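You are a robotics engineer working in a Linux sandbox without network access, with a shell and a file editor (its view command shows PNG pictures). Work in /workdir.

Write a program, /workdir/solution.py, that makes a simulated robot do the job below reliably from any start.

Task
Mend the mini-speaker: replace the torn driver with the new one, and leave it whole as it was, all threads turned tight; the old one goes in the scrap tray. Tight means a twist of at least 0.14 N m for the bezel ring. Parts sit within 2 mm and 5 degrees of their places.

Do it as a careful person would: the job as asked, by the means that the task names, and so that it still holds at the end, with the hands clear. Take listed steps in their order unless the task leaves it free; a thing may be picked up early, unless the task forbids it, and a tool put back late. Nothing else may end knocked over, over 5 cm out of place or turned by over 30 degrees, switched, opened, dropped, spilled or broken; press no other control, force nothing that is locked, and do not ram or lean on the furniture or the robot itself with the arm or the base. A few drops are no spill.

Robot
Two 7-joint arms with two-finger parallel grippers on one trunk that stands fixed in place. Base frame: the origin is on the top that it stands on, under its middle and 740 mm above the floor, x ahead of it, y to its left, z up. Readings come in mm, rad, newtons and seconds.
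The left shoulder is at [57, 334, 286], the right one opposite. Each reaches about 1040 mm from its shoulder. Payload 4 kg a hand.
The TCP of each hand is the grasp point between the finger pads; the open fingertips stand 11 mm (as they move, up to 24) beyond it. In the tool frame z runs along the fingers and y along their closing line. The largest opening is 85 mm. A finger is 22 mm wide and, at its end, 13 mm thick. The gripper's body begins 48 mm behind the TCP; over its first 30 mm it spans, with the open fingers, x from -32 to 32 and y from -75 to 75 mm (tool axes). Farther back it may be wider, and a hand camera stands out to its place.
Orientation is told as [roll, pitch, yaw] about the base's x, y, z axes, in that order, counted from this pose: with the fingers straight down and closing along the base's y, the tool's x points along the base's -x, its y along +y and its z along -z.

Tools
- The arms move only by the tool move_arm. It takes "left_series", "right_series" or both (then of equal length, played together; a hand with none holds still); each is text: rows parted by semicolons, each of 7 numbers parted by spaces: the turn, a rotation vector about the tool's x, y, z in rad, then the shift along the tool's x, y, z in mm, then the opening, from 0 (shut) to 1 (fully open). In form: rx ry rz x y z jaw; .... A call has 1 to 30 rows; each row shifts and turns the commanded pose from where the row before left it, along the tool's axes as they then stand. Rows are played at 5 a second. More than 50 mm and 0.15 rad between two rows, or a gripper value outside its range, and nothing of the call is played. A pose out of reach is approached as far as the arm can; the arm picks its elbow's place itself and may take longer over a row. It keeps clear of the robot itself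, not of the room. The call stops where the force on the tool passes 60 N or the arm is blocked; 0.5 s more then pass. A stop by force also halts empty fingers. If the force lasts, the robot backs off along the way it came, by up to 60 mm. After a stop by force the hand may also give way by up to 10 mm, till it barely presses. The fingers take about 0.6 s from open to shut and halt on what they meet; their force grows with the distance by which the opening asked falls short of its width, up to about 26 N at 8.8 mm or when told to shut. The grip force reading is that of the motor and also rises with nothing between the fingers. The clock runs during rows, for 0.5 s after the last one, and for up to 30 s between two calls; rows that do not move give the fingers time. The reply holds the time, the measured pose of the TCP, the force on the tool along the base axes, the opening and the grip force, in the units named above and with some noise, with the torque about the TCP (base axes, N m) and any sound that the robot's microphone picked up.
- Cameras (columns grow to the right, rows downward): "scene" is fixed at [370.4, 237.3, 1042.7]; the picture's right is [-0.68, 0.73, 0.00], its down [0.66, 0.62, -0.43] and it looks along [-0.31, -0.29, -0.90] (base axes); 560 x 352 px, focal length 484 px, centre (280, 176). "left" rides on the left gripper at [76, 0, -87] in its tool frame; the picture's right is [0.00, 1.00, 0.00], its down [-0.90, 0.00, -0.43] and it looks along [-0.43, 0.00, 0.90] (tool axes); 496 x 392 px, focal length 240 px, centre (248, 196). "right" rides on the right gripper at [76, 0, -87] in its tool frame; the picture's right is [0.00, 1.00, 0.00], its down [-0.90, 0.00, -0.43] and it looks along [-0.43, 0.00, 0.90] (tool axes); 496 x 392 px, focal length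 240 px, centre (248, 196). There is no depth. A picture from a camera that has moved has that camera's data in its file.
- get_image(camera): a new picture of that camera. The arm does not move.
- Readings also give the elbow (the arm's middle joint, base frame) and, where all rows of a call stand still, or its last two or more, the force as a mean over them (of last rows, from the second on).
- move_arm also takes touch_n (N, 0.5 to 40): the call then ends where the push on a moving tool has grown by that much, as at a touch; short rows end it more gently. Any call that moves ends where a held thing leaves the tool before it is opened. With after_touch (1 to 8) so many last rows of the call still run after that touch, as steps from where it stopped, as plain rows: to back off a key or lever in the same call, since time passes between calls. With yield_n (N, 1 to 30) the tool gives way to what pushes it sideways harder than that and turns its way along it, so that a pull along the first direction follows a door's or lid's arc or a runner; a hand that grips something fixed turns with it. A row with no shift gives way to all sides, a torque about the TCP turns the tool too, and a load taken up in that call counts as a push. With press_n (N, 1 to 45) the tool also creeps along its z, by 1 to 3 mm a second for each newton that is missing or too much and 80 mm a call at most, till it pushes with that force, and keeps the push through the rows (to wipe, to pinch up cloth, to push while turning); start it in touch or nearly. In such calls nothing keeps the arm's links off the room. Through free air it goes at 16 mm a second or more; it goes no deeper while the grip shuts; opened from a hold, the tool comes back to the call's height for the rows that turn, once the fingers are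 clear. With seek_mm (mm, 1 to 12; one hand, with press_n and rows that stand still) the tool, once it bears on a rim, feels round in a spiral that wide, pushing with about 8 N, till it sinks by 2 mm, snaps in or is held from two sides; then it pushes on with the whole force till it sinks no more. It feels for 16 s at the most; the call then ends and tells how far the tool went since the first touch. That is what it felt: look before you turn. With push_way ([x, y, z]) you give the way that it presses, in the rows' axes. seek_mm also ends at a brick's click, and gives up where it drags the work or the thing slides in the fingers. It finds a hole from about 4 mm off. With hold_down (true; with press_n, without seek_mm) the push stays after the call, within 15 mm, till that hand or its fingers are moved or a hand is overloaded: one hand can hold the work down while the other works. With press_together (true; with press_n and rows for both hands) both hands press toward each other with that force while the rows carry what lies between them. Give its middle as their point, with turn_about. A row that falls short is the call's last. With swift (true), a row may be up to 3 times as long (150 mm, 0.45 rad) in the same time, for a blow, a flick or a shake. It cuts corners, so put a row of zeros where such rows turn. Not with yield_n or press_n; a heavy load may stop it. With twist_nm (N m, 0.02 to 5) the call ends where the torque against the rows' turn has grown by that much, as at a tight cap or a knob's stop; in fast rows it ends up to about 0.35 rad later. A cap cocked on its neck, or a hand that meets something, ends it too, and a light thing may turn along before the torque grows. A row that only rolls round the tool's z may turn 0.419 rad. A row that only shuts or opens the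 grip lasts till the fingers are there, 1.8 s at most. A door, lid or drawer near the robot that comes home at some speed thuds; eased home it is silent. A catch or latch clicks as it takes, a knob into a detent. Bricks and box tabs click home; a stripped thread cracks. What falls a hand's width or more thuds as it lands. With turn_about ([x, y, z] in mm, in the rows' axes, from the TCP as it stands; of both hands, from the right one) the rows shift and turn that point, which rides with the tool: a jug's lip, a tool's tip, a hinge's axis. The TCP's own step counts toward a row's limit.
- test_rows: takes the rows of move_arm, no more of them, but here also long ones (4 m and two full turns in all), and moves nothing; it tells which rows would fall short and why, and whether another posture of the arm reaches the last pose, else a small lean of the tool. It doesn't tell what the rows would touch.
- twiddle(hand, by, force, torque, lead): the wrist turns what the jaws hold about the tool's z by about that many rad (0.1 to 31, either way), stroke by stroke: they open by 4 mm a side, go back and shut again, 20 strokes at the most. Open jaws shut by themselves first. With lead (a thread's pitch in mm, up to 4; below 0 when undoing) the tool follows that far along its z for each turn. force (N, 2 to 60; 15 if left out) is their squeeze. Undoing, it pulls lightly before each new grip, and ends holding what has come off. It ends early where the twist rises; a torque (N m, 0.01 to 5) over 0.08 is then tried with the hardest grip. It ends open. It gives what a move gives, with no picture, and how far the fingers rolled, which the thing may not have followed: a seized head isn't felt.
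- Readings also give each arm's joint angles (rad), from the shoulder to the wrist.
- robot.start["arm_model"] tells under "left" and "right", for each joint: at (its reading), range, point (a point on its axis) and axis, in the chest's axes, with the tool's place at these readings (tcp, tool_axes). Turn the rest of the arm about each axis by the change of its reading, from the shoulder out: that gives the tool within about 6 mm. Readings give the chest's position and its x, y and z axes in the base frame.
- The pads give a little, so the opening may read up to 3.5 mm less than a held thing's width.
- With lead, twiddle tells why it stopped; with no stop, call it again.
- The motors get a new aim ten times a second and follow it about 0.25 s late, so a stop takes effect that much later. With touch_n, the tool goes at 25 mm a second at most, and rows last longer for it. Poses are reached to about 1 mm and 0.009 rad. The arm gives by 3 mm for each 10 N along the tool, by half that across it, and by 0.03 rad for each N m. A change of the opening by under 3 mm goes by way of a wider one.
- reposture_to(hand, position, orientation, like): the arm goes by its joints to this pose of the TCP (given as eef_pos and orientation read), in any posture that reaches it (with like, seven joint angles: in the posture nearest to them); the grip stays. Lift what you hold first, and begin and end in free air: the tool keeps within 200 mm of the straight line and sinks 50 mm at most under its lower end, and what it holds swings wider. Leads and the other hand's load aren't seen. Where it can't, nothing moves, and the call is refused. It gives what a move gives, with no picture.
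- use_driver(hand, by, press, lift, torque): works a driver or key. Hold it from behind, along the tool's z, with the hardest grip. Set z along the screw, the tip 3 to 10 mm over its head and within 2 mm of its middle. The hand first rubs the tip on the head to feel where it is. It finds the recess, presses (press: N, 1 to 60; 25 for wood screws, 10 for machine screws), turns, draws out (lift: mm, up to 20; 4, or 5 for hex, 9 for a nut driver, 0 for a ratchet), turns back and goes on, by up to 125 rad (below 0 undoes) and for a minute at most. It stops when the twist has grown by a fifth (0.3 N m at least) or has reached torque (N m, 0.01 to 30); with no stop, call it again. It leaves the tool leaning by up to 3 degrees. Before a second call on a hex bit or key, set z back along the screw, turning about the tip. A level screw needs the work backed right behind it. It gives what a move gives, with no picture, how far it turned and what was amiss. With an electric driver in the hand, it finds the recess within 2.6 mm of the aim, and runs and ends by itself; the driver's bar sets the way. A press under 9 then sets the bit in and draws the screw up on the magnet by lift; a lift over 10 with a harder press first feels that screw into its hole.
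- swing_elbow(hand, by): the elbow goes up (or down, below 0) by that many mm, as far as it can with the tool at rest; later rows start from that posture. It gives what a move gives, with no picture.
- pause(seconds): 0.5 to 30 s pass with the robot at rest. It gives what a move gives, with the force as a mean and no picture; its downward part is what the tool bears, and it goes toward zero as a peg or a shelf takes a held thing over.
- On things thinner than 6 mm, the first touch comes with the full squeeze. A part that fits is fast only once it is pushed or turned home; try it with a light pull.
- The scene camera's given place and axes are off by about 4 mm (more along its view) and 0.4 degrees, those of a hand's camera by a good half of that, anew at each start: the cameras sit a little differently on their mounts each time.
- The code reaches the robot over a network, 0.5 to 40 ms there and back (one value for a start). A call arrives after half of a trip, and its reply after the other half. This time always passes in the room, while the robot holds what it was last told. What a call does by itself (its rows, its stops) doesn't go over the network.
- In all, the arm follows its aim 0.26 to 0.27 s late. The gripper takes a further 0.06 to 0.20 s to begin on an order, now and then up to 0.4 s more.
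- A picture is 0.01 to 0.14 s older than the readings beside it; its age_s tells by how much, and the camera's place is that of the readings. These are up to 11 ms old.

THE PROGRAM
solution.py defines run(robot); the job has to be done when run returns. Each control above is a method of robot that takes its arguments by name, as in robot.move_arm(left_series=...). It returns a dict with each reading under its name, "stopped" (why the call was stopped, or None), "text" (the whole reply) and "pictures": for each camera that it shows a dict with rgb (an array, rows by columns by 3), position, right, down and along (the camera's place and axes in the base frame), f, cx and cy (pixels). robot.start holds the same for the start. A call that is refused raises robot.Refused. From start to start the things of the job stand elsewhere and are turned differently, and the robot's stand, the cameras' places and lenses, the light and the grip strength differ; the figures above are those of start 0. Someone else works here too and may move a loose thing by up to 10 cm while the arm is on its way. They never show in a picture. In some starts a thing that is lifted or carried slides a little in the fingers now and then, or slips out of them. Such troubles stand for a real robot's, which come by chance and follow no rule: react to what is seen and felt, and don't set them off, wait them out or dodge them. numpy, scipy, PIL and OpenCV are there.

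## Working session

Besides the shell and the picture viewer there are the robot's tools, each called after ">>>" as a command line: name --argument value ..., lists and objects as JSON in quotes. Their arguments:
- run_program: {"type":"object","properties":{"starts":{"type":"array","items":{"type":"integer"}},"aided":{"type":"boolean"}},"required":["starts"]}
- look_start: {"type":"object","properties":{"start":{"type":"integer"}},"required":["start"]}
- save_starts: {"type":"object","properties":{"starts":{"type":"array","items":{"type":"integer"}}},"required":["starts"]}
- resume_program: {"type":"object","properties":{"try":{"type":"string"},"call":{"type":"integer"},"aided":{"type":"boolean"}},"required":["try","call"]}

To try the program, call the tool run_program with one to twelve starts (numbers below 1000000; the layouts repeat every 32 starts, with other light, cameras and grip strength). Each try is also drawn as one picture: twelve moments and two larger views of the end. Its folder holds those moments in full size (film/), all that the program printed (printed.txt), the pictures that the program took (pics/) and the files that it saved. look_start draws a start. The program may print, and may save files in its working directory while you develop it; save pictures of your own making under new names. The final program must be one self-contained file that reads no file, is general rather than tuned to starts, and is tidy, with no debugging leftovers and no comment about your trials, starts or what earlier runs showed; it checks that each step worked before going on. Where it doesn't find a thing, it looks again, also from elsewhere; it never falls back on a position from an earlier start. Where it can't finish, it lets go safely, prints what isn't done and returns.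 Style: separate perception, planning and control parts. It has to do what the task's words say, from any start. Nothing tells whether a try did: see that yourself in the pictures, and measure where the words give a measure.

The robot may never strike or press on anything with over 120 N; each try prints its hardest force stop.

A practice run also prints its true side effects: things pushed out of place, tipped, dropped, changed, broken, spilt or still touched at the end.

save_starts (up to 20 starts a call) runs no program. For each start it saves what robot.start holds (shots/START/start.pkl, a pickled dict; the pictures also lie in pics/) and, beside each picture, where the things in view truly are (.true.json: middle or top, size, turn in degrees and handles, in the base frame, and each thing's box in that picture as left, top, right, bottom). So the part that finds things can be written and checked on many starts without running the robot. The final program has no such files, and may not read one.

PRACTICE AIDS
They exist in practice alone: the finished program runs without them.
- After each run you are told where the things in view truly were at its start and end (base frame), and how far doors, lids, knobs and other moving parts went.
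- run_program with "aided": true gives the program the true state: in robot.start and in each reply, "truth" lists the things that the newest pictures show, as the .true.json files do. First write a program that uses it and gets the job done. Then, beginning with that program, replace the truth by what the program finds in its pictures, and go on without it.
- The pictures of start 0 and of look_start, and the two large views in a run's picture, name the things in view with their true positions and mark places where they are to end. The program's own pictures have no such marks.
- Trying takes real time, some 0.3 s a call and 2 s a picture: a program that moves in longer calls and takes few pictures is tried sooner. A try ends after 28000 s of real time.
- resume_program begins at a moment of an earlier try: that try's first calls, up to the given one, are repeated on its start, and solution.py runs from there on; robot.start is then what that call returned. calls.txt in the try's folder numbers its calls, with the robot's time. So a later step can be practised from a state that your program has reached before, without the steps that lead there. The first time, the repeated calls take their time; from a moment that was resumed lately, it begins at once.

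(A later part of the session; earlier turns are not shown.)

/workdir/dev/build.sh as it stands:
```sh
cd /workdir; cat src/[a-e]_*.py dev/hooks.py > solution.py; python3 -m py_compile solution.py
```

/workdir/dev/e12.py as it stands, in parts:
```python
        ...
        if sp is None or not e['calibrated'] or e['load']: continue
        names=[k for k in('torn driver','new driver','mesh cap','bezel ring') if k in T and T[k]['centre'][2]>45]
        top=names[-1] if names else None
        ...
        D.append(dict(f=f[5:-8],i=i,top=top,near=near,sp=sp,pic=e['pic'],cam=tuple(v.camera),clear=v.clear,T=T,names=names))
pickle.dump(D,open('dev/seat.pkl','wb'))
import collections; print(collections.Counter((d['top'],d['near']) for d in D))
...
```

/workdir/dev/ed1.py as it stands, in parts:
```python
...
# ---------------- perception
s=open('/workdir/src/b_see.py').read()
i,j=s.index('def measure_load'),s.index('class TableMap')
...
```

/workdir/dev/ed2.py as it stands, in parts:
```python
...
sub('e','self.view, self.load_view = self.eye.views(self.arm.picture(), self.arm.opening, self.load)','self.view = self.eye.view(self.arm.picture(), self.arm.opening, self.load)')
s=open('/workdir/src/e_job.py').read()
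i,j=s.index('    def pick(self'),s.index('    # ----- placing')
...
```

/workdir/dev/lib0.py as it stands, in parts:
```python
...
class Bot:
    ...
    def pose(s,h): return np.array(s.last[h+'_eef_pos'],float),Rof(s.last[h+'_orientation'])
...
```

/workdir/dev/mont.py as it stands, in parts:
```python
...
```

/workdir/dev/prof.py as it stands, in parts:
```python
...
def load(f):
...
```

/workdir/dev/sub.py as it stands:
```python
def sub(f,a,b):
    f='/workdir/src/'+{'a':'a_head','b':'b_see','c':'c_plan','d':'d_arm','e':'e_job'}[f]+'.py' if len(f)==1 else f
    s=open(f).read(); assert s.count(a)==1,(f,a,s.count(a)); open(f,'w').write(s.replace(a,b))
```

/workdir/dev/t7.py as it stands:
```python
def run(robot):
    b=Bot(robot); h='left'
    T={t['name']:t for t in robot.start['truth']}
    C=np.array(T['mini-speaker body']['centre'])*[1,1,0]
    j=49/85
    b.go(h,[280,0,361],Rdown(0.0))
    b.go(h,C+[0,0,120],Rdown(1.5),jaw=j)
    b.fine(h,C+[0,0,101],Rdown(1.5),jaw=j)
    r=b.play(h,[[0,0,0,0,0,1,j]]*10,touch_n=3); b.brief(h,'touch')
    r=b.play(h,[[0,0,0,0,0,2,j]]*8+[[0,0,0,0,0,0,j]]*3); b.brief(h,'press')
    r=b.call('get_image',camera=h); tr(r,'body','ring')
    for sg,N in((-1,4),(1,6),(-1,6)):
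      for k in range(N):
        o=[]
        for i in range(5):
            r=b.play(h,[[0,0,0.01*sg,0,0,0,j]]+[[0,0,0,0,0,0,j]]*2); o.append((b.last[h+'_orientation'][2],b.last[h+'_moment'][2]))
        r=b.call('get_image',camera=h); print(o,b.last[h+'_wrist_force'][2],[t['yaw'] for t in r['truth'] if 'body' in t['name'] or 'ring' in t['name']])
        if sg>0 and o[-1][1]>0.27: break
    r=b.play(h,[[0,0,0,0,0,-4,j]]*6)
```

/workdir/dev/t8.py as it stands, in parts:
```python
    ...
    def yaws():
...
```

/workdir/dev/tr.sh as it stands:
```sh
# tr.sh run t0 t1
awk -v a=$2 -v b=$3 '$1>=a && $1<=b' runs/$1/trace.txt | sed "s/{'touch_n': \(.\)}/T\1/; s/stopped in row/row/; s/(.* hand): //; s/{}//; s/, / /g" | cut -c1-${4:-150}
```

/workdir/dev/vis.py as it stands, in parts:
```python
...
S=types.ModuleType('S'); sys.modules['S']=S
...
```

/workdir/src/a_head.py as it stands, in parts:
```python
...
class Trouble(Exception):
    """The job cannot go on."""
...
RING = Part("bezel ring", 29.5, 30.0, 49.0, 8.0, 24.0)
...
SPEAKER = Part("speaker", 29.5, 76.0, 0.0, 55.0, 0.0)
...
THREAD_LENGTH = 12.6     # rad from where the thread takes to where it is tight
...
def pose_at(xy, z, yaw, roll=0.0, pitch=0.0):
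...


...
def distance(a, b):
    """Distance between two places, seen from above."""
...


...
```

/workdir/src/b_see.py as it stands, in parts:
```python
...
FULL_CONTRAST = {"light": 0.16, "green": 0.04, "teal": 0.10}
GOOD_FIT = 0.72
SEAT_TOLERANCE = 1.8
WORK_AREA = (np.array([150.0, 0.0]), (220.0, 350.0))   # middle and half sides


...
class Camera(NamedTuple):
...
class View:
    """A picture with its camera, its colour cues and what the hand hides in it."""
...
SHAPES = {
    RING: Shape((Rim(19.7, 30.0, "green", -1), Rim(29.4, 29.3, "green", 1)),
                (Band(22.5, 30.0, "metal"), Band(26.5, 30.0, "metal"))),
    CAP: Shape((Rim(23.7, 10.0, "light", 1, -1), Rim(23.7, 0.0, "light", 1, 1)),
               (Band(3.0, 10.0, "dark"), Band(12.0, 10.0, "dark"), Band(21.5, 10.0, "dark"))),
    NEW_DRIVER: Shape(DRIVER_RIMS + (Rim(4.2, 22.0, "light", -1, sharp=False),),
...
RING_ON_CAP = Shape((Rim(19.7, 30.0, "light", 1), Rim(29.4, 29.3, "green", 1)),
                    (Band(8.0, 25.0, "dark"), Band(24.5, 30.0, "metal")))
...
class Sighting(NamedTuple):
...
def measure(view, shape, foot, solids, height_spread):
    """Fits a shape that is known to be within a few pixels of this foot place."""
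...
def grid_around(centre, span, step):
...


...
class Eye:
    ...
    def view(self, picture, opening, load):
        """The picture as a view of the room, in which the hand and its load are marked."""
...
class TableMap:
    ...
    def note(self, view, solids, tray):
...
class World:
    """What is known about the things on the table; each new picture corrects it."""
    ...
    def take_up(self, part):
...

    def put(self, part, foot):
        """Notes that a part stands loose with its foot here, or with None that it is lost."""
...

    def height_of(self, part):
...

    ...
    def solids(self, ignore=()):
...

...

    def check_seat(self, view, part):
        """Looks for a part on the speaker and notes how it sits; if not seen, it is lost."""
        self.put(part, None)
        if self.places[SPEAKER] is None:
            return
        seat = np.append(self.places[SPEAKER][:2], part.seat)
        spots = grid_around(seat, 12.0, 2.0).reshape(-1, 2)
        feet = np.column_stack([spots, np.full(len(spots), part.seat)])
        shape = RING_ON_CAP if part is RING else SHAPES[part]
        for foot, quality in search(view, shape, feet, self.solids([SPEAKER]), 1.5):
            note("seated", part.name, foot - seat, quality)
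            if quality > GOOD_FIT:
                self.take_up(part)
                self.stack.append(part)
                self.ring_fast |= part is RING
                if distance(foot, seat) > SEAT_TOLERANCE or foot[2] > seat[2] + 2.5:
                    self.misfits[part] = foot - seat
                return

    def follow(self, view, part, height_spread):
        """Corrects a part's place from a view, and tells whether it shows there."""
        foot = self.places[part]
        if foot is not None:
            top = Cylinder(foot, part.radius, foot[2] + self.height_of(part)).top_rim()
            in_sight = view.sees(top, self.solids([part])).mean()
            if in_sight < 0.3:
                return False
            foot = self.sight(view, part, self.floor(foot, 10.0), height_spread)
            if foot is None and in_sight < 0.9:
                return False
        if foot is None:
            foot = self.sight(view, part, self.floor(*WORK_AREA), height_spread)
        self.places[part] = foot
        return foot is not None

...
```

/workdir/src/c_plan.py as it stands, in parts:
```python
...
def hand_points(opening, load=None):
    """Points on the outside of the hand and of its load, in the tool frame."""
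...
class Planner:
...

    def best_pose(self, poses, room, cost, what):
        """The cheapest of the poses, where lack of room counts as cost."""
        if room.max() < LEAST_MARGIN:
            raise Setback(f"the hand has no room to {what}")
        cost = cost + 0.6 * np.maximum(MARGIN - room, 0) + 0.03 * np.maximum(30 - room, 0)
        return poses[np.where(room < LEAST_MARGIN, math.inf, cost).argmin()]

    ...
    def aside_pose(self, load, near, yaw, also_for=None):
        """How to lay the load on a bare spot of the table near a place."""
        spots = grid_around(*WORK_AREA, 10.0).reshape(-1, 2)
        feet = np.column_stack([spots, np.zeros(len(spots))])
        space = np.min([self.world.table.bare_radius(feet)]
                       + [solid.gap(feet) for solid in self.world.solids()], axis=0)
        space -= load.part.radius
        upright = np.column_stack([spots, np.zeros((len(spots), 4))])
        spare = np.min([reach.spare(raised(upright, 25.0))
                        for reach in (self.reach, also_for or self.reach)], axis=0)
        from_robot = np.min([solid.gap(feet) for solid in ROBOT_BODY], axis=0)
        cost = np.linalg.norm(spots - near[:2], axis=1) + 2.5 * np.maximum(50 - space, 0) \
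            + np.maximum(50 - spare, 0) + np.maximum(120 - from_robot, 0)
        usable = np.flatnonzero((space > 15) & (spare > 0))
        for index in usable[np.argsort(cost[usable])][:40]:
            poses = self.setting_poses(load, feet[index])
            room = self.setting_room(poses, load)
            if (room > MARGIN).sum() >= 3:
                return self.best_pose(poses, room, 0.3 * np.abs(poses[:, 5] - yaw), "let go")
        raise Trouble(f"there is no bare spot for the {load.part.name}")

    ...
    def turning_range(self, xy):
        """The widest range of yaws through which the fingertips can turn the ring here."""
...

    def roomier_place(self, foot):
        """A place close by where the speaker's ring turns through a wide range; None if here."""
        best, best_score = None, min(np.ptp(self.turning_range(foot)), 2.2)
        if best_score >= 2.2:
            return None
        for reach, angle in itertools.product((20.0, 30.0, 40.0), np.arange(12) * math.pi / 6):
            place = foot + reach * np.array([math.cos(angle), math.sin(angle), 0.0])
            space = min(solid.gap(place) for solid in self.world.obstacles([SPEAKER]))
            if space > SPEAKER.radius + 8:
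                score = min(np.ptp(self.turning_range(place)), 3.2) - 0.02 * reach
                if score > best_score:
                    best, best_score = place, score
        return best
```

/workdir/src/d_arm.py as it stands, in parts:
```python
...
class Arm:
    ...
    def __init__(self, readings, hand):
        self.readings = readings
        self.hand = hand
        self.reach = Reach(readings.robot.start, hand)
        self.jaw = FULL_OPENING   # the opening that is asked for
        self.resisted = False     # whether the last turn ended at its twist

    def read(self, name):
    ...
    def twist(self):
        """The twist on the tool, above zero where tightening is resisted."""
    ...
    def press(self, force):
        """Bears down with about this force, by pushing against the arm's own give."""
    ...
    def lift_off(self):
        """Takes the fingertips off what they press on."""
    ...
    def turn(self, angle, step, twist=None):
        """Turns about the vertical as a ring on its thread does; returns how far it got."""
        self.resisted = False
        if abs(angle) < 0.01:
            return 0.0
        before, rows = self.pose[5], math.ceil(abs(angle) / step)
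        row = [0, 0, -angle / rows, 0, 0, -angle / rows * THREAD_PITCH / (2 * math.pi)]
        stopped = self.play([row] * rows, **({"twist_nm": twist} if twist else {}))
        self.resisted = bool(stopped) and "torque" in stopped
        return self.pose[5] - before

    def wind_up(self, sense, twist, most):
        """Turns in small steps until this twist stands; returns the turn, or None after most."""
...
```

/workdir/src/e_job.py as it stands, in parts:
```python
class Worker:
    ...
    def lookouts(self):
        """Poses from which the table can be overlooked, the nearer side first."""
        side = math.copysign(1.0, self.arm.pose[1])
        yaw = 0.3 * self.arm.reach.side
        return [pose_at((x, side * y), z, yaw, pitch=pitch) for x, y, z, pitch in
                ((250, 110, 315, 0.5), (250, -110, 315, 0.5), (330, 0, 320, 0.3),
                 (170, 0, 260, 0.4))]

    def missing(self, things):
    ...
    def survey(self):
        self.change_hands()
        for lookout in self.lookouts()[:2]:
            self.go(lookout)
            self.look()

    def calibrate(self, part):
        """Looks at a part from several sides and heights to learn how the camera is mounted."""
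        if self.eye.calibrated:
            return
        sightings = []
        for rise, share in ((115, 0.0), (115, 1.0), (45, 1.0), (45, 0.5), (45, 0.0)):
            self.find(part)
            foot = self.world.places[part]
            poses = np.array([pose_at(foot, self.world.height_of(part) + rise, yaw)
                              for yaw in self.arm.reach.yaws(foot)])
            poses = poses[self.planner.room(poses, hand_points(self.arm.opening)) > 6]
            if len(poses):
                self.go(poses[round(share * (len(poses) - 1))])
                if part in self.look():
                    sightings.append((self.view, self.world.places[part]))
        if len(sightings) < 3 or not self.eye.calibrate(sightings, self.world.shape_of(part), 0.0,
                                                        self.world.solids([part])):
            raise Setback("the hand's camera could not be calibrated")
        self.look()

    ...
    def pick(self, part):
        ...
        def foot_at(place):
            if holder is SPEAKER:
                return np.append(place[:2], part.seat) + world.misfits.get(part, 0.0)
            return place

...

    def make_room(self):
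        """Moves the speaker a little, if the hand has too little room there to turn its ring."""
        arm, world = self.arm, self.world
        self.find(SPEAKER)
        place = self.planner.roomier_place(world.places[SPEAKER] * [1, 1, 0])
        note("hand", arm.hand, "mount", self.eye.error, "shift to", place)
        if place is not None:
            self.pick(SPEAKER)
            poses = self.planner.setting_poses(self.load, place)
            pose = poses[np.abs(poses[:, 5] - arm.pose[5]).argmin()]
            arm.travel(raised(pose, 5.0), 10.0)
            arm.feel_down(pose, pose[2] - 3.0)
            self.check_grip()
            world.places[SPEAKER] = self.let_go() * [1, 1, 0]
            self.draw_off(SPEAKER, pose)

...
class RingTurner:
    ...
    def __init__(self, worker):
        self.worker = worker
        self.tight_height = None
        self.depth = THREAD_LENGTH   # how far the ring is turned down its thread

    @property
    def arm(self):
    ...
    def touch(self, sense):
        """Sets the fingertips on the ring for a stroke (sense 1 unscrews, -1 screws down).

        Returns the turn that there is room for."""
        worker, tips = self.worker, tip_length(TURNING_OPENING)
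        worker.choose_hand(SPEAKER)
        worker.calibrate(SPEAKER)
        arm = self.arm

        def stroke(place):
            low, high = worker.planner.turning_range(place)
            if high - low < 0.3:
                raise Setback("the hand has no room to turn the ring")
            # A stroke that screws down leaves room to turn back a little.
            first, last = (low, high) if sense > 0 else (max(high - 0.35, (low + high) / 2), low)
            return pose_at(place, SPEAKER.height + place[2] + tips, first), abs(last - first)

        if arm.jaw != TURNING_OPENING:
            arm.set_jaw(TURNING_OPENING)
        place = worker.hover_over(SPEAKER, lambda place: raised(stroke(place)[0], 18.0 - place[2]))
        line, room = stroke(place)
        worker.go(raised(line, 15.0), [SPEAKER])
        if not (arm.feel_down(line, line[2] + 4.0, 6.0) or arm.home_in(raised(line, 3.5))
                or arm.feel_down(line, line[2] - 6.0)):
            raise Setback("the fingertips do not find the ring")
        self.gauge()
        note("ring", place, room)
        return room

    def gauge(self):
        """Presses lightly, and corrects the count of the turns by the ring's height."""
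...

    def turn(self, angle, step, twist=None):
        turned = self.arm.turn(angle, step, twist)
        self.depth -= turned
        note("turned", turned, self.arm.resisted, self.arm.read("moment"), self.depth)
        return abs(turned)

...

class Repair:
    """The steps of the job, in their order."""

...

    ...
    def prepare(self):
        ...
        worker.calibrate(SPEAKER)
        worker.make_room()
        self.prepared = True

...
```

View /workdir/dev/m1.png

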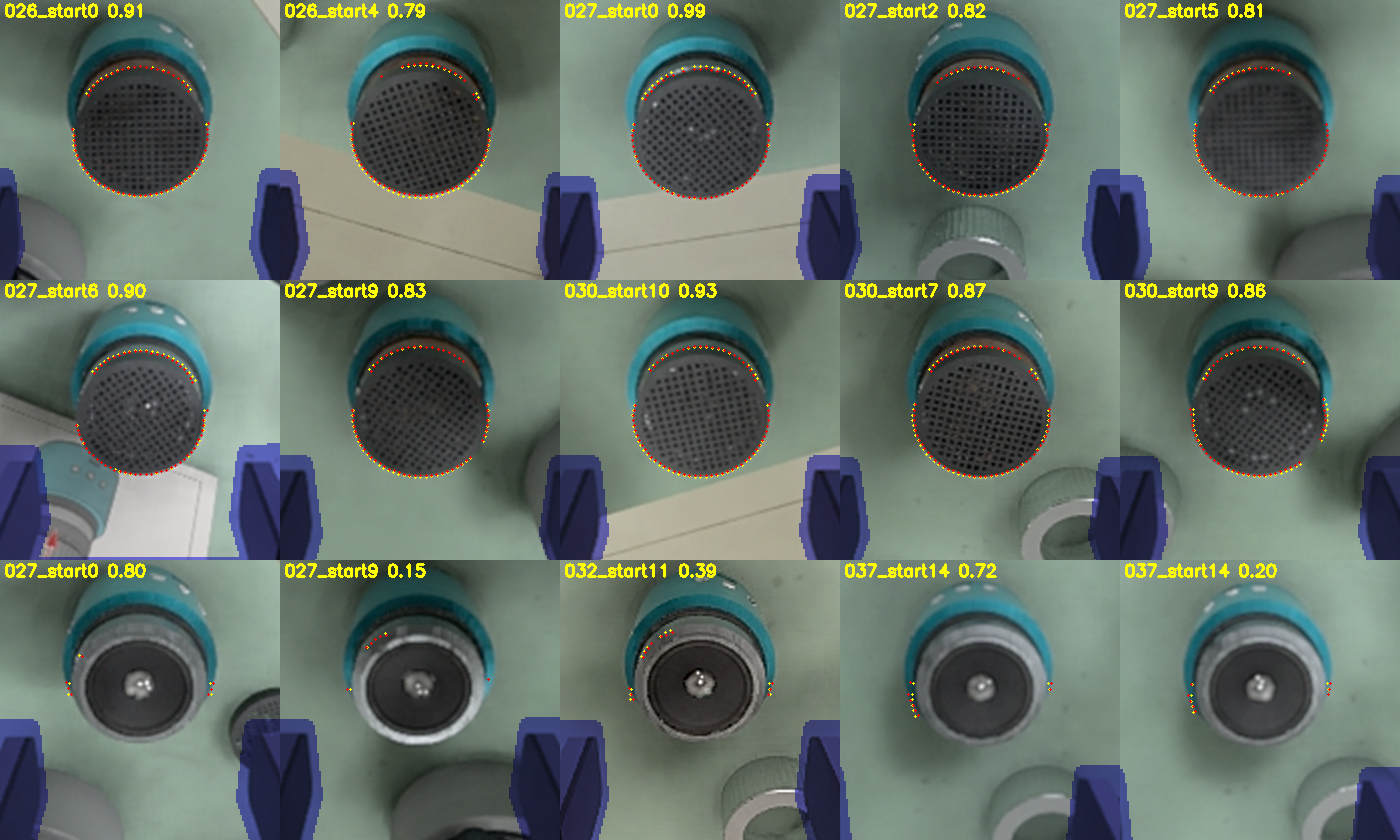

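```bash
cd /workdir/dev; python3 - <<'EOF'
from sub import sub
s=open('/workdir/src/b_see.py').read()
i,j=s.index('    def check_seat(self'),s.index('    def follow(')
s=s[:i]+'''    def seat_of(self, part):
        return np.append(self.places[SPEAKER][:2], part.seat)

    def fit_on_speaker(self, view, part):
        """The best sighting of a part in or near its seat."""
        shape, seat = RING_ON_CAP if part is RING else SHAPES[part], self.seat_of(part)
        sightings = [measure(view, shape, np.append(spot, part.seat), self.solids([SPEAKER]), 1.5)
                     for spot in grid_around(seat, 5.0, 5.0).reshape(-1, 2)]
        return max(sightings, key=lambda found: found.quality - 0.02 * distance(found.foot, seat))

    def check_seat(self, view, part):
        """Looks for a part on the speaker and notes how it sits; if not seen, it is lost."""
        self.put(part, None)
        if self.places[SPEAKER] is None:
            return
        foot, quality = self.fit_on_speaker(view, part)
        beneath = self.fit_on_speaker(view, self.stack[-1]).quality if self.stack else 0.0
        note("seated", part.name, foot - self.seat_of(part), quality, beneath)
        if quality > max(beneath, FAIR_FIT):
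            self.take_up(part)
            self.stack.append(part)
            self.ring_fast |= part is RING
            offset = foot - self.seat_of(part)
            if math.hypot(*offset[:2]) > SEAT_TOLERANCE or offset[2] > 2.5:
                self.misfits[part] = offset

'''+s[j:]
open('/workdir/src/b_see.py','w').write(s)
sub('b','GOOD_FIT = 0.72\n','GOOD_FIT = 0.72\nFAIR_FIT = 0.6\n')
sub('e','''                return np.append(place[:2], part.seat) + world.misfits.get(part, 0.0)''','''                return np.append(place[:2], part.seat) + world.misfits.get(part, 0.0)''')
EOF
cd ..; cat > dev/e13.py <<'EOF'
from vis import *
P={p.name:p for p in (S.RING,S.CAP,S.NEW_DRIVER,S.TORN_DRIVER,S.SPEAKER)}
D=pickle.load(open('dev/seat.pkl','rb')); out={}
for d in [d for d in D if d['top']]+[d for d in D if not d['top']][::8]:
    v=S.View(d['pic']['rgb'],S.Camera(*d['cam'])); v.clear=d['clear']
    w=S.World(); w.places={S.SPEAKER:d['sp']}
    part=S.CAP if d['top'] else S.NEW_DRIVER
    under=[P[n] for n in d['names'] if 'driver' in n] if d['top'] else []
    if d['top'] and not under: under=[S.NEW_DRIVER]
    f,q=w.fit_on_speaker(v,part); b=w.fit_on_speaker(v,under[-1]).quality if under else 0
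    o=f-w.seat_of(part); T=d['T']
    tr=np.subtract(T['mesh cap']['centre'],T['mini-speaker body']['centre'])[:2] if d['top']=='mesh cap' else [0,0]
    out.setdefault((str(d['top']),d['near']),[]).append((q,q-b,np.hypot(*o[:2]),o[2],np.hypot(*tr)))
for k,v in sorted(out.items()):
    v=np.array(v); print(k,len(v),*[(n,np.percentile(v[:,i],[0,10,50,90,100])) for i,n in enumerate(['q','q-b','d','z','true'])],sep='\n   ')
EOF
time python3 dev/e13.py
```

```text
('None', False)
   19
   ('q', array([0.2 , 0.2 , 0.24, 0.36, 0.52]))
   ('q-b', array([0.2 , 0.2 , 0.24, 0.36, 0.52]))
   ('d', array([0.18, 0.4 , 1.85, 3.32, 4.84]))
   ('z', array([-0.33, -0.29,  0.03,  0.15,  0.25]))
   ('true', array([0., 0., 0., 0., 0.]))
('mesh cap', False)
   2
   ('q', array([0.75, 0.77, 0.82, 0.88, 0.89]))
   ('q-b', array([-0.06, -0.04,  0.03,  0.1 ,  0.12]))
   ('d', array([0.12, 0.5 , 2.03, 3.56, 3.94]))
   ('z', array([-1.08, -0.89, -0.14,  0.61,  0.8 ]))
   ('true', array([1., 1., 1., 1., 1.]))
('mesh cap', True)
   53
   ('q', array([0.74, 0.81, 0.89, 0.96, 0.99]))
   ('q-b', array([0.01, 0.23, 0.52, 0.71, 0.74]))
   ('d', array([0.13, 0.26, 0.64, 1.11, 1.48]))
   ('z', array([-1.7 , -1.54, -1.29, -1.09, -0.97]))
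   ('true', array([0., 0., 1., 1., 2.]))
('new driver', False)
   15
   ('q', array([0.3 , 0.5 , 0.66, 0.72, 0.74]))
   ('q-b', array([-0.48, -0.4 , -0.33, -0.23, -0.03]))
   ('d', array([ 1.37,  4.38,  4.69, 12.85, 15.36]))
   ('z', array([-2.44, -1.06, -0.51,  0.18,  0.32]))
   ('true', array([0., 0., 0., 0., 0.]))
('new driver', True)
   29
   ('q', array([0.31, 0.53, 0.68, 0.73, 0.8 ]))
   ('q-b', array([-0.68, -0.47, -0.32, -0.26, -0.18]))
   ('d', array([ 2.05,  4.69,  5.5 ,  7.3 , 10.64]))
   ('z', array([-1.93, -1.36, -0.56,  0.1 ,  1.28]))
   ('true', array([0., 0., 0., 0., 0.]))
real	0m46.878s
user	0m46.322s
sys	0m0.662s
```

```bash
cd /workdir/dev; python3 - <<'EOF'
from sub import sub
s=open('/workdir/src/b_see.py').read()
i,j=s.index('    def seat_of(self'),s.index('    def follow(')
s=s[:i]+'''    def fit_on_speaker(self, view, part):
        """The best sighting of a part near its seat, with its foot told from that seat."""
        seat = np.append(self.places[SPEAKER][:2], part.seat)
        shape, solids = RING_ON_CAP if part is RING else SHAPES[part], self.solids([SPEAKER])
        sightings = [measure(view, shape, np.append(spot, part.seat), solids, 1.5)
                     for spot in grid_around(seat, 5.0, 5.0).reshape(-1, 2)]
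        return max((Sighting(foot - seat, quality - 0.02 * distance(foot, seat))
                    for foot, quality in sightings), key=lambda sighting: sighting.quality)

    def check_seat(self, view, part):
        """Looks for a part on the speaker and notes how it sits; if not seen, it is lost."""
        self.put(part, None)
        if self.places[SPEAKER] is None:
            return
        offset, quality = self.fit_on_speaker(view, part)
        beneath = self.fit_on_speaker(view, self.stack[-1]).quality if self.stack else 0.0
        note("seated", part.name, offset, quality, beneath)
        if quality > max(beneath, FAIR_FIT):
            self.take_up(part)
            self.stack.append(part)
            self.ring_fast |= part is RING
            if math.hypot(*offset[:2]) > SEAT_TOLERANCE or offset[2] > 2.5:
                self.misfits[part] = offset

'''+s[j:]
open('/workdir/src/b_see.py','w').write(s)
EOF
cd ..; sed -i 's/o=f-w.seat_of(part)/o=f/' dev/e13.py; sed -i "s/    out.setdefault/    if d['top']=='mesh cap' and q-b<.2: print(d['f'],d['i'],d['names'],q,w.fit_on_speaker(v,under[-1]))\n    out.setdefault/" dev/e13.py;  python3 dev/e13.py | grep -v "true\|'z'"
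```

```text
032_start9 29 ['new driver', 'mesh cap'] 0.7299186914656165 Sighting(foot=array([-4.97,  5.47, -0.22]), quality=0.5950010742995596)
037_start4 26 ['new driver', 'mesh cap'] 0.6734837953175047 Sighting(foot=array([-0.9 ,  0.55, -0.91]), quality=0.7936577049113265)
037_start4 27 ['new driver', 'mesh cap'] 0.888681341962284 Sighting(foot=array([-0.11, -0.56, -0.51]), quality=0.7560984877269933)
('None', False)
   19
   ('q', array([0.14, 0.15, 0.19, 0.28, 0.52]))
   ('q-b', array([0.14, 0.15, 0.19, 0.28, 0.52]))
   ('d', array([0.18, 0.4 , 1.85, 3.32, 4.84]))
('mesh cap', False)
   2
   ('q', array([0.67, 0.7 , 0.78, 0.87, 0.89]))
   ('q-b', array([-0.12, -0.09,  0.01,  0.11,  0.13]))
   ('d', array([0.12, 0.5 , 2.03, 3.56, 3.94]))
('mesh cap', True)
   53
   ('q', array([0.72, 0.8 , 0.88, 0.94, 0.96]))
   ('q-b', array([0.13, 0.31, 0.6 , 0.7 , 0.74]))
   ('d', array([0.13, 0.26, 0.64, 1.11, 1.48]))
('new driver', False)
   15
   ('q', array([0.27, 0.31, 0.49, 0.61, 0.65]))
   ('q-b', array([-0.69, -0.56, -0.44, -0.35, -0.06]))
   ('d', array([ 1.37,  4.38,  4.69, 12.85, 15.36]))
('new driver', True)
   29
   ('q', array([0.27, 0.41, 0.56, 0.63, 0.69]))
   ('q-b', array([-0.71, -0.58, -0.42, -0.35, -0.29]))
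   ('d', array([ 2.05,  4.69,  5.5 ,  7.3 , 10.64]))
```

```bash
cd /workdir/dev; python3 - <<'EOF'
from sub import sub
sub('b','''        """Looks for a part on the speaker and notes how it sits; if not seen, it is lost."""
        self.put(part, None)
        if self.places[SPEAKER] is None:
            return
''','''        """Notes how a part sits on the speaker. Unless it is seen there closely, it is lost."""
        self.put(part, None)
        speaker = self.places[SPEAKER]
        if speaker is None or np.linalg.norm(view.camera.position - speaker) > CLOSE_VIEW:
            return
''')
sub('b','SEAT_TOLERANCE = 1.8\n','SEAT_TOLERANCE = 1.8\nCLOSE_VIEW = 310.0\n')
sub('c','np.maximum(120 - from_robot, 0)','3 * np.maximum(130 - from_robot, 0)')
sub('c','''    def roomier_place(self, foot):
        """A place close by where the speaker's ring turns through a wide range; None if here."""
        best, best_score = None, min(np.ptp(self.turning_range(foot)), 2.2)
        if best_score >= 2.2:
            return None
''','''    def roomier_place(self, foot, wanted):
        """A place close by where the ring turns through a wider range, if one is wanted."""
        best, best_score = None, np.ptp(self.turning_range(foot))
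        if best_score >= wanted:
            return None
''')
sub('c','''    def best_pose(self''','''    def poses_over(self, place, z, opening):
        """The upright poses at this height over a place for which there is room."""
        poses = np.array([pose_at(place, z, yaw) for yaw in self.reach.yaws(place)])
        return poses[self.room(poses, hand_points(opening)) > 6]

    def best_pose(self''')
sub('e','''            foot = self.world.places[part]
            poses = np.array([pose_at(foot, self.world.height_of(part) + rise, yaw)
                              for yaw in self.arm.reach.yaws(foot)])
            poses = poses[self.planner.room(poses, hand_points(self.arm.opening)) > 6]
''','''            poses = self.planner.poses_over(self.world.places[part],
                                            self.world.height_of(part) + rise, self.arm.opening)
''')
sub('e','''        """Poses from which the table can be overlooked, the nearer side first."""
        side = math.copysign(1.0, self.arm.pose[1])
        yaw = 0.3 * self.arm.reach.side
        return [pose_at((x, side * y), z, yaw, pitch=pitch) for x, y, z, pitch in
                ((250, 110, 315, 0.5), (250, -110, 315, 0.5), (330, 0, 320, 0.3),
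                 (170, 0, 260, 0.4))]
''','''        """Poses that overlook the table, the nearer side first, and last one over the speaker."""
        side = math.copysign(1.0, self.arm.pose[1])
        for x, y, z, pitch in ((250, 110, 315, 0.5), (250, -110, 315, 0.5), (330, 0, 320, 0.3),
                               (170, 0, 260, 0.4)):
            yield pose_at((x, side * y), z, 0.3 * self.arm.reach.side, pitch=pitch)
        if self.world.places.get(SPEAKER) is not None:
            poses = self.planner.poses_over(self.world.places[SPEAKER], 150.0, self.arm.opening)
            yield from poses[len(poses) // 2:][:1]
''')
sub('e','for lookout in self.lookouts()[:2]:','for lookout in itertools.islice(self.lookouts(), 2):')
sub('e','''    def make_room(self):
        """Moves the speaker a little, if the hand has too little room there to turn its ring."""''','''    def make_room(self, turn):
        """Moves the speaker a little, if the hand has no room there to give its ring this turn."""''')
sub('e','roomier_place(world.places[SPEAKER] * [1, 1, 0])','roomier_place(world.places[SPEAKER] * [1, 1, 0], turn)')
sub('e','''        note("hand", arm.hand, "mount", self.eye.error, "shift to", place)
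        if place is not None:
''','''        if place is not None:
            note("hand", arm.hand, "mount", self.eye.error, "shift to", place)
''')
sub('e','        worker.make_room()\n','        worker.make_room(2.2)\n')
sub('e','''        worker.calibrate(SPEAKER)
        arm = self.arm
''','''        worker.calibrate(SPEAKER)
        if self.depth > 3.0:
            worker.make_room(1.0)
        arm = self.arm
''')
s=open('/workdir/src/e_job.py').read()
i,j=s.index('    def turn(self, angle, step'),s.index('class Repair')
s=s[:i]+'''    def turn(self, angle, press, step, twist=None):
        """Presses and turns; returns how far."""
        if abs(angle) < 0.05:
            return 0.0
        self.arm.press(press)
        turned, self.resisted = self.arm.turn(angle, step, twist)
        self.depth -= turned
        note("turned", turned, self.resisted, self.arm.read("moment"), self.depth)
        return abs(turned)

    def unscrew(self):
        if self.depth < 1.0:
            # A ring that has only just taken comes off only after it was turned down a little.
            self.turn(-min(self.touch(-1), 1.5), self.LIGHT_PRESS, 0.2)
            self.arm.lift_off()
        for _ in range(self.MOST_STROKES):
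            room = self.touch(1)
            if self.depth > self.FREE_RUN:
                room -= self.turn(min(room, 1.3), self.FIRM_PRESS, 0.1)
                if -self.arm.twist() > self.FREE_TWIST:
                    self.depth = THREAD_LENGTH
            if self.depth <= self.FREE_RUN:
                self.turn(min(room, self.depth + self.OVERRUN), self.LIGHT_PRESS, 0.2)
            self.arm.lift_off()
            if self.depth < 0.2 - self.OVERRUN:
                self.depth = 0.0
                return
        raise Trouble("the ring does not come loose")

    def screw_tight(self):
        for _ in range(self.MOST_STROKES):
            room, self.resisted = self.touch(-1), False
            free_run = np.clip(self.FREE_RUN - self.depth, 0, room)
            room -= self.turn(-free_run, self.LIGHT_PRESS, 0.2, self.FREE_TWIST)
            snug = self.resisted or self.depth > self.FREE_RUN - 0.1
            tight = snug and room > 0.6 and self.pull_home(room)
            self.arm.lift_off()
            if tight:
                return
        raise Trouble("the ring does not get tight")

    def pull_home(self, room):
        """Turns the ring slowly up to its stop; tells whether it is then tight."""
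        self.turn(-min(room - 0.3, 2.6), self.FIRM_PRESS, 0.04, self.PROOF_TWIST)
        if not (self.resisted or self.arm.twist() > self.PROOF_TWIST):
            return False
        self.turn(-0.3, self.FIRM_PRESS, 0.04, self.MOST_TWIST)
        if not self.holds():
            return False
        self.gauge()
        if self.depth < self.FREE_RUN - 1.0:
            raise Trouble("the ring jams before it is down")
        return True

    def holds(self):
        """Whether the ring stands the asked twist both ways: first back, and last home."""
        self.arm.press(self.FIRM_PRESS)
        back = self.arm.wind_up(1, self.PROOF_TWIST, 0.3)
        if back is None:
            return False
        if back > 0.09:
            # The thread binds only after some slack, so the ring is set well past that slack.
            self.arm.turn(0.05, 0.025)
        home = self.arm.wind_up(-1, self.PROOF_TWIST, 0.2)
        note("NOTE holds", back, home, _ST.get('th', 0.0))
        return home is not None


'''+s[j:]
open('/workdir/src/e_job.py','w').write(s)
sub('e','''turned down its thread
''','''turned down its thread
        self.resisted = False        # whether the last turn ended at its twist
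''')
sub('d','''        self.resisted = False     # whether the last turn ended at its twist
''','')
sub('d','''        """Turns about the vertical as a ring on its thread does; returns how far it got."""
        self.resisted = False
        if abs(angle) < 0.01:
            return 0.0
''','''        """Turns about the vertical as a ring on its thread does.

        Returns how far it got, and whether it ended at the twist."""
''')
sub('d','''        self.resisted = bool(stopped) and "torque" in stopped
        return self.pose[5] - before
''','''        return self.pose[5] - before, "torque" in (stopped or "")
''')
EOF
cd ..; sh dev/build.sh
```

```text
(no output)
```

>>> run_program --starts '[3,4,14,18]' --aided true

```text
start 3: the program ran to its end; ended at 2623 s after 2806 calls; force stops 0; side effects: none; picture: runs/038_start3/film.png
truly, at the start (base frame, mm): mini-speaker body middle [127.0, -137.0, 27.0], turned -114.0 degrees; new driver middle [214.0, -43.0, 14.0], turned 87.0 degrees; mesh cap middle [127.0, -137.0, 68.0], turned -114.0 degrees; bezel ring middle [127.0, -137.0, 61.0], turned -114.0 degrees; torn driver middle [127.0, -137.0, 53.0], turned -114.0 degrees; can scrap top [120.0, 110.0, 4.0], turned -90.0 degrees; lid middle [550.0, -480.0, 153.0], turned -70.0 degrees; leaflet middle [445.0, 13.0, 133.0], turned -106.0 degrees; penetrating oil can middle [550.0, -480.0, 81.0], turned -70.0 degrees; glue bottle middle [550.0, 320.0, 88.0], turned -90.0 degrees
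truly, at the end (base frame, mm): mini-speaker body middle [220.0, -336.0, 27.0], turned 18.0 degrees; new driver middle [220.0, -336.0, 53.0], turned -143.0 degrees; mesh cap middle [221.0, -336.0, 68.0], turned 17.0 degrees; bezel ring middle [220.0, -336.0, 61.0], turned 30.0 degrees; torn driver middle [119.0, 107.0, 18.0], turned -122.0 degrees; can scrap top [120.0, 110.0, 4.0], turned -90.0 degrees; lid middle [550.0, -480.0, 153.0], turned -70.0 degrees; penetrating oil can middle [550.0, -480.0, 81.0], turned -70.0 degrees; leaflet middle [445.0, 13.0, 133.0], turned -106.0 degrees
Stopped: the hand has no room to grip the speaker. Not done: screw the bezel ring tight.

start 4: the program ran to its end; ended at 1367 s after 1186 calls; force stops 0; side effects: none; picture: runs/038_start4/film.png
truly, at the start (base frame, mm): mini-speaker body middle [145.0, -67.0, 27.0], turned 76.0 degrees; new driver middle [88.0, 56.0, 14.0], turned 126.0 degrees; mesh cap middle [145.0, -67.0, 68.0], turned 76.0 degrees; bezel ring middle [145.0, -67.0, 61.0], turned 76.0 degrees; torn driver middle [145.0, -67.0, 53.0], turned 76.0 degrees; can scrap top [18.0, -133.0, 4.0], turned 94.0 degrees
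truly, at the end (base frame, mm): mini-speaker body middle [100.0, -7.0, 29.0], turned -94.0 degrees; bezel ring middle [66.0, -5.0, 29.0], turned -93.0 degrees; torn driver middle [19.0, -133.0, 18.0], turned 32.0 degrees; can scrap top [18.0, -133.0, 4.0], turned 94.0 degrees; scrap tray middle [18.0, -133.0, 14.0], turned 94.0 degrees; leaflet middle [-241.0, -59.0, 133.0], turned 77.0 degrees
Stopped: the speaker was not found. Not done: screw the bezel ring tight.

start 14: the program ran to its end; ended at 334 s after 247 calls; force stops 0; side effects: none; picture: runs/038_start14/film.png
truly, at the start (base frame, mm): mini-speaker body middle [52.0, 196.0, 27.0], turned -96.0 degrees; new driver middle [83.0, 99.0, 14.0], turned 75.0 degrees; mesh cap middle [52.0, 196.0, 68.0], turned -96.0 degrees; bezel ring middle [52.0, 196.0, 61.0], turned -96.0 degrees; torn driver middle [52.0, 196.0, 53.0], turned -96.0 degrees; can scrap top [210.0, 35.0, 4.0], turned 56.0 degrees; cross screwdriver middle [250.0, 569.0, 101.0], turned -90.0 degrees; leaflet middle [446.0, 68.0, 133.0], turned -92.0 degrees; electric cross screwdriver middle [249.0, 653.0, 159.0], turned -90.0 degrees; glue bottle middle [550.0, 520.0, 88.0], turned -90.0 degrees; way bar (green end pushed in: it drives in; red: o middle [244.0, 653.0, 108.0], slid to 5.0 (shut -5.0, open 5.0); scrap tray middle [210.0, 35.0, 14.0], turned 56.0 degrees; lid middle [550.0, -280.0, 153.0], turned -70.0 degrees; leaflet middle [428.0, 950.0, 133.0], turned -90.0 degrees; penetrating oil can middle [550.0, -280.0, 81.0], turned -70.0 degrees; clamp ring middle [85.0, 680.0, 4.0], turned -90.0 degrees
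truly, at the end (base frame, mm): mini-speaker body middle [68.0, 53.0, 29.0], turned 56.0 degrees; new driver middle [82.0, 136.0, 14.0], turned 50.0 degrees; mesh cap middle [33.0, 76.0, 28.0], turned 59.0 degrees; bezel ring middle [39.0, 73.0, 29.0], turned 56.0 degrees; can scrap top [210.0, 35.0, 4.0], turned 56.0 degrees; scrap tray middle [210.0, 35.0, 14.0], turned 56.0 degrees; leaflet middle [446.0, 68.0, 133.0], turned -92.0 degrees; cross screwdriver middle [250.0, 569.0, 101.0], turned -90.0 degrees; glue bottle middle [550.0, 520.0, 88.0], turned -90.0 degrees
truly, parts that move: way bar (green end pushed in: it drives in; red: o slides from -5 (shut) to 5 (open) mm: 5 at the start, 5 to 5 on the way, 5 at the end
Stopped: the speaker was not found. Not done: unscrew the bezel ring; lay the bezel ring aside; lay the mesh cap aside; scrap the torn driver; fit the new driver; fit the mesh cap; fit the bezel ring; screw the bezel ring tight.

start 18: the program ran to its end; ended at 2243 s after 2416 calls; force stops 0; side effects: none; picture: runs/038_start18/film.png
truly, at the start (base frame, mm): mini-speaker body middle [91.0, -70.0, 27.0], turned -94.0 degrees; new driver middle [42.0, -217.0, 14.0], turned -85.0 degrees; mesh cap middle [91.0, -70.0, 68.0], turned -94.0 degrees; bezel ring middle [91.0, -70.0, 61.0], turned -94.0 degrees; torn driver middle [91.0, -70.0, 53.0], turned -94.0 degrees; can scrap top [120.0, 160.0, 4.0], turned -90.0 degrees; lid middle [550.0, -430.0, 153.0], turned -70.0 degrees; leaflet middle [400.0, 6.0, 133.0], turned -90.0 degrees; penetrating oil can middle [550.0, -430.0, 81.0], turned -70.0 degrees
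truly, at the end (base frame, mm): mini-speaker body middle [101.0, -189.0, 27.0], turned 99.0 degrees; new driver middle [101.0, -189.0, 53.0], turned -146.0 degrees; mesh cap middle [101.0, -189.0, 68.0], turned 121.0 degrees; bezel ring middle [101.0, -189.0, 61.0], turned 66.0 degrees; torn driver middle [118.0, 155.0, 18.0], turned -33.0 degrees; can scrap top [120.0, 160.0, 4.0], turned -90.0 degrees; lid middle [550.0, -430.0, 153.0], turned -70.0 degrees; leaflet middle [400.0, 6.0, 133.0], turned -90.0 degrees; penetrating oil can middle [550.0, -430.0, 81.0], turned -70.0 degrees; scrap tray middle [120.0, 160.0, 14.0], turned -90.0 degrees
Stopped: the ring does not get tight. Not done: screw the bezel ring tight.
```

```bash
cd /workdir; grep -v " look " runs/038_start14/notes.txt | cut -c1-150 | head -20; sh dev/tr.sh 038_start14 60 100 150 | cut -c1-130 | head -40
```

```text
  32.1 hand right mount [-0.22  1.03 -2.35 -0.    0.    0.  ] shift to [ 51.36 165.39   0.  ]
  43.4 picked speaker 58.40
  53.2 done find the parts
  70.3 gauge 12.60 12.60 0.00
  70.3 ring [ 52.68 166.24  -0.02] 4.36
  77.5 turned 1.30 False [-0.43, -0.25, -0.03] 11.30
  90.7 turned 3.06 False [-0.01, -0.01, 0.0] 8.24
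 121.1 TROUBLE the speaker was not found ['unscrew', 'unscrew', 'touch', 'hover_over', 'find']
 144.0 TROUBLE the speaker was not found ['unscrew', 'unscrew', 'touch', 'choose_hand', 'find']
 166.6 TROUBLE the speaker was not found ['unscrew', 'unscrew', 'touch', 'choose_hand', 'find']
 187.9 TROUBLE the speaker was not found ['unscrew', 'unscrew', 'touch', 'choose_hand', 'find']
 208.2 TROUBLE the speaker was not found ['unscrew', 'unscrew', 'touch', 'choose_hand', 'find']
 230.1 TROUBLE the speaker was not found ['unscrew', 'unscrew', 'touch', 'choose_hand', 'find']
 249.7 TROUBLE the speaker was not found ['unscrew', 'unscrew', 'touch', 'choose_hand', 'find']
 271.5 TROUBLE the speaker was not found ['unscrew', 'unscrew', 'touch', 'choose_hand', 'find']
 292.2 TROUBLE the speaker was not found ['unscrew', 'unscrew', 'touch', 'choose_hand', 'find']
 311.9 TROUBLE the speaker was not found ['unscrew', 'unscrew', 'touch', 'choose_hand', 'find']
 333.8 TROUBLE the speaker was not found ['unscrew', 'unscrew', 'touch', 'choose_hand', 'find']
 333.8 NOTE end th -0.00
61.8 r [51.3 165.3 115.5] [-0.003 0.003 2.969] F [-0.3 0.3 -0.5] M 0.01 w 49.7 el 604 q [ 2.   0.7  0.6  1.6 -0.5  1.  -1.3]   
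62.6 r [51.5 165.2 115.0] [-0.002 0.002 2.972] F [-0.4 -0.2 -0.1] M -0.01 w 49.7 el 606 q [ 2.   0.7  0.6  1.6 -0.5  1.  -1.3]   
63.8 r [52.7 166.0 110.4] [-0.002 0.002 2.963] F [0.0 0.2 -0.3] M -0.04 w 49.7 el 602 q [ 2.   0.7  0.6  1.6 -0.5  1.  -1.3]   
64.8 r [52.9 166.1 105.5] [-0.002 0.002 2.963] F [0.1 0.1 0.9] M 0.01 w 49.7 el 600 q [ 2.   0.7  0.6  1.6 -0.5  0.9 -1.3] T3  
65.8 r [52.7 166.3 100.7] [-0.002 0.002 2.963] F [0.2 -0.2 -1.1] M -0.01 w 49.7 el 599 q [ 2.   0.7  0.6  1.6 -0.5  0.9 -1.3] T3  
66.5 r [53.6 166.4 97.7] [0.005 0.0 2.964] F [0.5 0.3 0.2] M 0.0 w 49.7 el 596 q [ 2.   0.7  0.6  1.6 -0.5  0.9 -1.3] T3  
67.6 r [53.5 166.7 97.2] [0.005 0.0 2.964] F [-0.1 -0.3 0.1] M -0.03 w 49.7 el 597 q [ 1.9  0.7  0.6  1.6 -0.5  0.9 -1.3] T3 row 1
68.8 r [53.6 167.1 96.8] [0.004 -0.001 2.964] F [0.2 -1.8 9.2] M 0.01 w 50.1 el 597 q [ 1.9  0.7  0.6  1.6 -0.5  0.9 -1.3]   
70.3 r [53.3 167.6 96.7] [0.002 -0.002 2.964] F [0.5 -1.6 12.2] M -0.02 w 49.0 el 597 q [ 1.9  0.7  0.6  1.6 -0.5  0.9 -1.3]   
72.0 r [53.5 168.5 96.2] [0.007 -0.005 2.962] F [0.4 -5.5 34.0] M 0.02 w 50.8 el 600 q [ 1.9  0.7  0.5  1.6 -0.4  0.9 -1.4]   
73.0 r [53.5 169.0 95.9] [0.013 -0.005 2.962] F [0.8 -7.5 38.8] M 0.03 w 51.3 el 600 q [ 1.9  0.7  0.5  1.6 -0.4  0.9 -1.4]   
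74.3 r [53.6 169.0 95.9] [0.01 -0.005 2.963] F [0.1 -7.2 42.7] M 0.08 w 51.3 el 600 q [ 1.9  0.7  0.5  1.6 -0.4  0.9 -1.4]   
77.5 r [51.8 168.1 95.9] [0.0 0.002 -2.019] F [-1.4 -11.5 41.9] M -0.03 w 52.1 el 614 q [ 1.7  0.7  0.2  1.6 -0.1  0.8 -0.4]   
78.3 r [52.0 168.4 96.0] [-0.002 0.002 -2.019] F [-1.2 -11.3 41.3] M -0.05 w 51.1 el 614 q [ 1.7  0.7  0.2  1.6 -0.1  0.8 -0.4]   
79.1 r [52.2 168.6 96.1] [-0.003 0.004 -2.019] F [-0.7 -10.9 41.7] M 0.0 w 51.1 el 614 q [ 1.7  0.7  0.2  1.6 -0.1  0.8 -0.4]   
79.8 r [52.2 168.8 96.1] [-0.003 0.004 -2.019] F [-1.8 -10.3 41.7] M 0.04 w 51.1 el 614 q [ 1.7  0.7  0.1  1.6 -0.1  0.8 -0.4]   
80.6 r [52.2 168.9 96.1] [-0.003 0.004 -2.019] F [-1.3 -10.3 41.3] M -0.01 w 51.1 el 614 q [ 1.7  0.7  0.1  1.6 -0.1  0.8 -0.4]   
82.4 r [52.8 168.8 96.5] [-0.009 0.003 -2.018] F [-0.8 -3.7 22.5] M 0.02 w 50.3 el 614 q [ 1.7  0.7  0.2  1.6 -0.2  0.8 -0.3]   
83.8 r [54.0 167.6 96.2] [-0.002 -0.003 -2.021] F [-0.9 0.6 0.3] M -0.01 w 59.0 el 612 q [ 1.7  0.7  0.2  1.6 -0.1  0.9 -0.3]  row
85.8 r [53.4 168.9 93.2] [-0.003 0.0 -2.021] F [-0.1 -0.7 0.5] M 0.0 w 59.0 el 612 q [ 1.7  0.7  0.2  1.6 -0.1  0.8 -0.3]   
87.0 r [53.5 168.9 87.2] [-0.003 -0.002 -2.021] F [-0.3 -0.5 0.3] M 0.01 w 59.0 el 608 q [ 1.7  0.7  0.2  1.6 -0.1  0.8 -0.3]   
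90.7 r [53.0 168.9 87.5] [0.0 -0.002 1.042] F [0.8 0.1 -0.1] M 0.0 w 59.0 el 584 q [ 1.2  0.8 -0.6  1.6  0.6  0.9  2.1]   
91.9 r [53.2 169.4 99.0] [-0.002 -0.002 1.04] F [0.4 0.7 -2.5] M 0.03 w 59.0 el 586 q [ 1.2  0.8 -0.7  1.6  0.6  1.   2.1]   
99.3 r [52.9 165.3 113.6] [-0.002 -0.004 -3.037] F [0.8 0.2 -1.9] M -0.01 w 59.0 el 614 q [ 1.8  0.7  0.4  1.6 -0.3  0.9 -1.2]   
```

```bash
cd /workdir; for s in 3 18; do echo == $s; sed -n '/done fit the bezel/,$p' runs/038_start$s/notes.txt | grep -v " look " | cut -c1-130 | sed -n '8,62p' | awk '{if($2=="wind"){printf "[%s %s %s %s] ",$3,$4,$5,$6}else print}'; done
```

```text
== 3
 395.8 gauge 8.02 7.57 5.79
 395.8 ring [ 126.08 -145.56    1.3 ] 4.01
 399.8 turned -3.39 False [0.13, -0.04, 0.03] 11.41
 405.4 turned -0.32 False [0.64, -0.13, 0.02] 11.73
 425.5 gauge 11.73 10.51 2.16
 425.5 ring [ 126.38 -147.59    0.41] 4.01
 442.3 turned -2.29 True [0.13, 0.07, -0.04] 14.02
 447.7 turned -0.09 True [0.11, -0.01, 0.01] 14.10
[1 -0.21 39.40 -0.03] [1 -0.18 39.60 -0.02] [1 -0.22 38.60 -0.02] [1 -0.21 38.10 0.00] [1 -0.20 39.00 0.02] [1 -0.09 37.30 0.03] [1 -0.20 37.00 0.05] [1 -0.22 38.40 0.05] [1 -0.21 35.90 0.09] [1 -0.17 38.30 0.09] [1 -0.22 35.90 0.10] [1 -0.18 35.80 0.12]  511.2 gauge 14.10 12.60 0.12
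 511.2 ring [ 128.22 -156.66    0.01] 4.01
 514.7 turned -0.00 True [0.03, 0.0, 0.0] 14.10
 519.8 turned -0.02 True [0.03, 0.01, 0.04] 14.12
[1 -0.15 41.20 0.10] [1 -0.16 41.60 0.12] [1 -0.17 40.00 0.10] [1 -0.22 40.70 0.14] [1 -0.22 40.80 0.14] [1 -0.25 40.20 0.16] [1 -0.26 40.90 0.17] [1 -0.22 40.30 0.17] [1 -0.21 40.40 0.19] [1 -0.23 39.80 0.21] [1 -0.28 40.30 0.23] [1 -0.28 38.80 0.24]  585.2 gauge 14.12 13.02 0.24
 585.2 ring [ 129.29 -163.58   -0.03] 4.01
 589.6 turned -0.01 True [0.08, -0.01, -0.02] 14.13
 595.0 turned -0.04 True [-0.03, 0.0, 0.04] 14.17
[1 -0.19 38.30 0.24] [1 -0.20 39.40 0.24] [1 -0.05 39.10 0.24] [1 -0.02 38.90 0.28] [1 -0.07 39.10 0.30] [1 -0.02 39.70 0.31] [1 -0.06 39.10 0.35] [1 -0.04 39.30 0.38] [1 -0.11 38.50 0.40] [1 -0.06 39.30 0.42] [1 -0.05 39.50 0.45] [1 -0.07 39.40 0.47]  626.7 gauge 14.17 11.34 0.47
 626.7 ring [ 129.95 -167.4     0.11] 4.01
 632.8 turned -0.52 True [0.02, 0.05, 0.01] 14.67
== 18
 498.6 gauge 8.03 7.99 5.03
 498.6 ring [ 81.45 -95.16   0.91] 4.01
 502.6 turned -3.38 False [0.29, -0.08, 0.04] 11.40
 508.5 turned -0.34 False [0.62, -0.3, 0.07] 11.74
 528.0 gauge 11.74 11.76 1.40
 528.0 ring [ 81.85 -97.31   0.37] 4.01
 536.1 turned -0.71 True [0.19, -0.04, 0.07] 12.45
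 544.3 turned -0.29 True [0.11, -0.04, 0.06] 12.74
[1 -0.18 39.20 0.44] [1 -0.18 39.50 0.45] [1 -0.16 40.60 0.45] [1 -0.22 39.80 0.47] [1 -0.19 39.80 0.49] [1 -0.26 40.20 0.51] [1 -0.20 39.60 0.51] [1 -0.22 38.70 0.52] [1 -0.18 38.80 0.54] [1 -0.20 38.50 0.56] [1 -0.23 38.30 0.58] [1 -0.24 38.90 0.59]  608.2 gauge 12.74 13.02 0.59
 608.2 ring [  81.05 -105.71   -0.03] 4.01
 612.2 turned -0.00 True [0.1, -0.02, 0.0] 12.74
 618.1 turned -0.19 True [0.08, -0.03, 0.09] 12.93
[1 -0.17 43.60 0.38] [1 -0.09 40.50 0.40] [1 -0.07 42.10 0.42] [1 0.00 41.40 0.44] [1 -0.02 41.20 0.47] [1 -0.05 41.40 0.51] [1 -0.28 39.90 0.52] [1 -0.24 41.20 0.52] [1 -0.21 39.70 0.52] [1 -0.22 40.90 0.56] [1 -0.20 40.80 0.56] [1 -0.25 41.00 0.59]  666.3 gauge 12.93 13.02 0.58
 666.3 ring [  81.71 -111.26    0.2 ] 4.01
 671.3 turned -0.02 True [0.16, 0.01, -0.01] 12.94
 679.1 turned -0.29 False [0.52, -0.18, -0.01] 13.24
[1 0.00 42.60 0.26] [1 -0.03 41.00 0.28] [1 -0.07 41.10 0.31] [1 -0.03 38.70 0.35] [1 -0.02 41.10 0.37] [1 -0.03 40.60 0.38] [1 0.01 40.10 0.42] [1 -0.03 40.20 0.44] [1 -0.07 41.20 0.47] [1 -0.03 41.00 0.49] [1 -0.04 39.90 0.51] [1 -0.05 41.70 0.54]  701.5 gauge 13.24 12.18 0.54
 701.5 ring [  81.96 -110.82    0.17] 4.01
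 713.5 turned -1.40 True [0.18, 0.03, 0.0] 14.64
```

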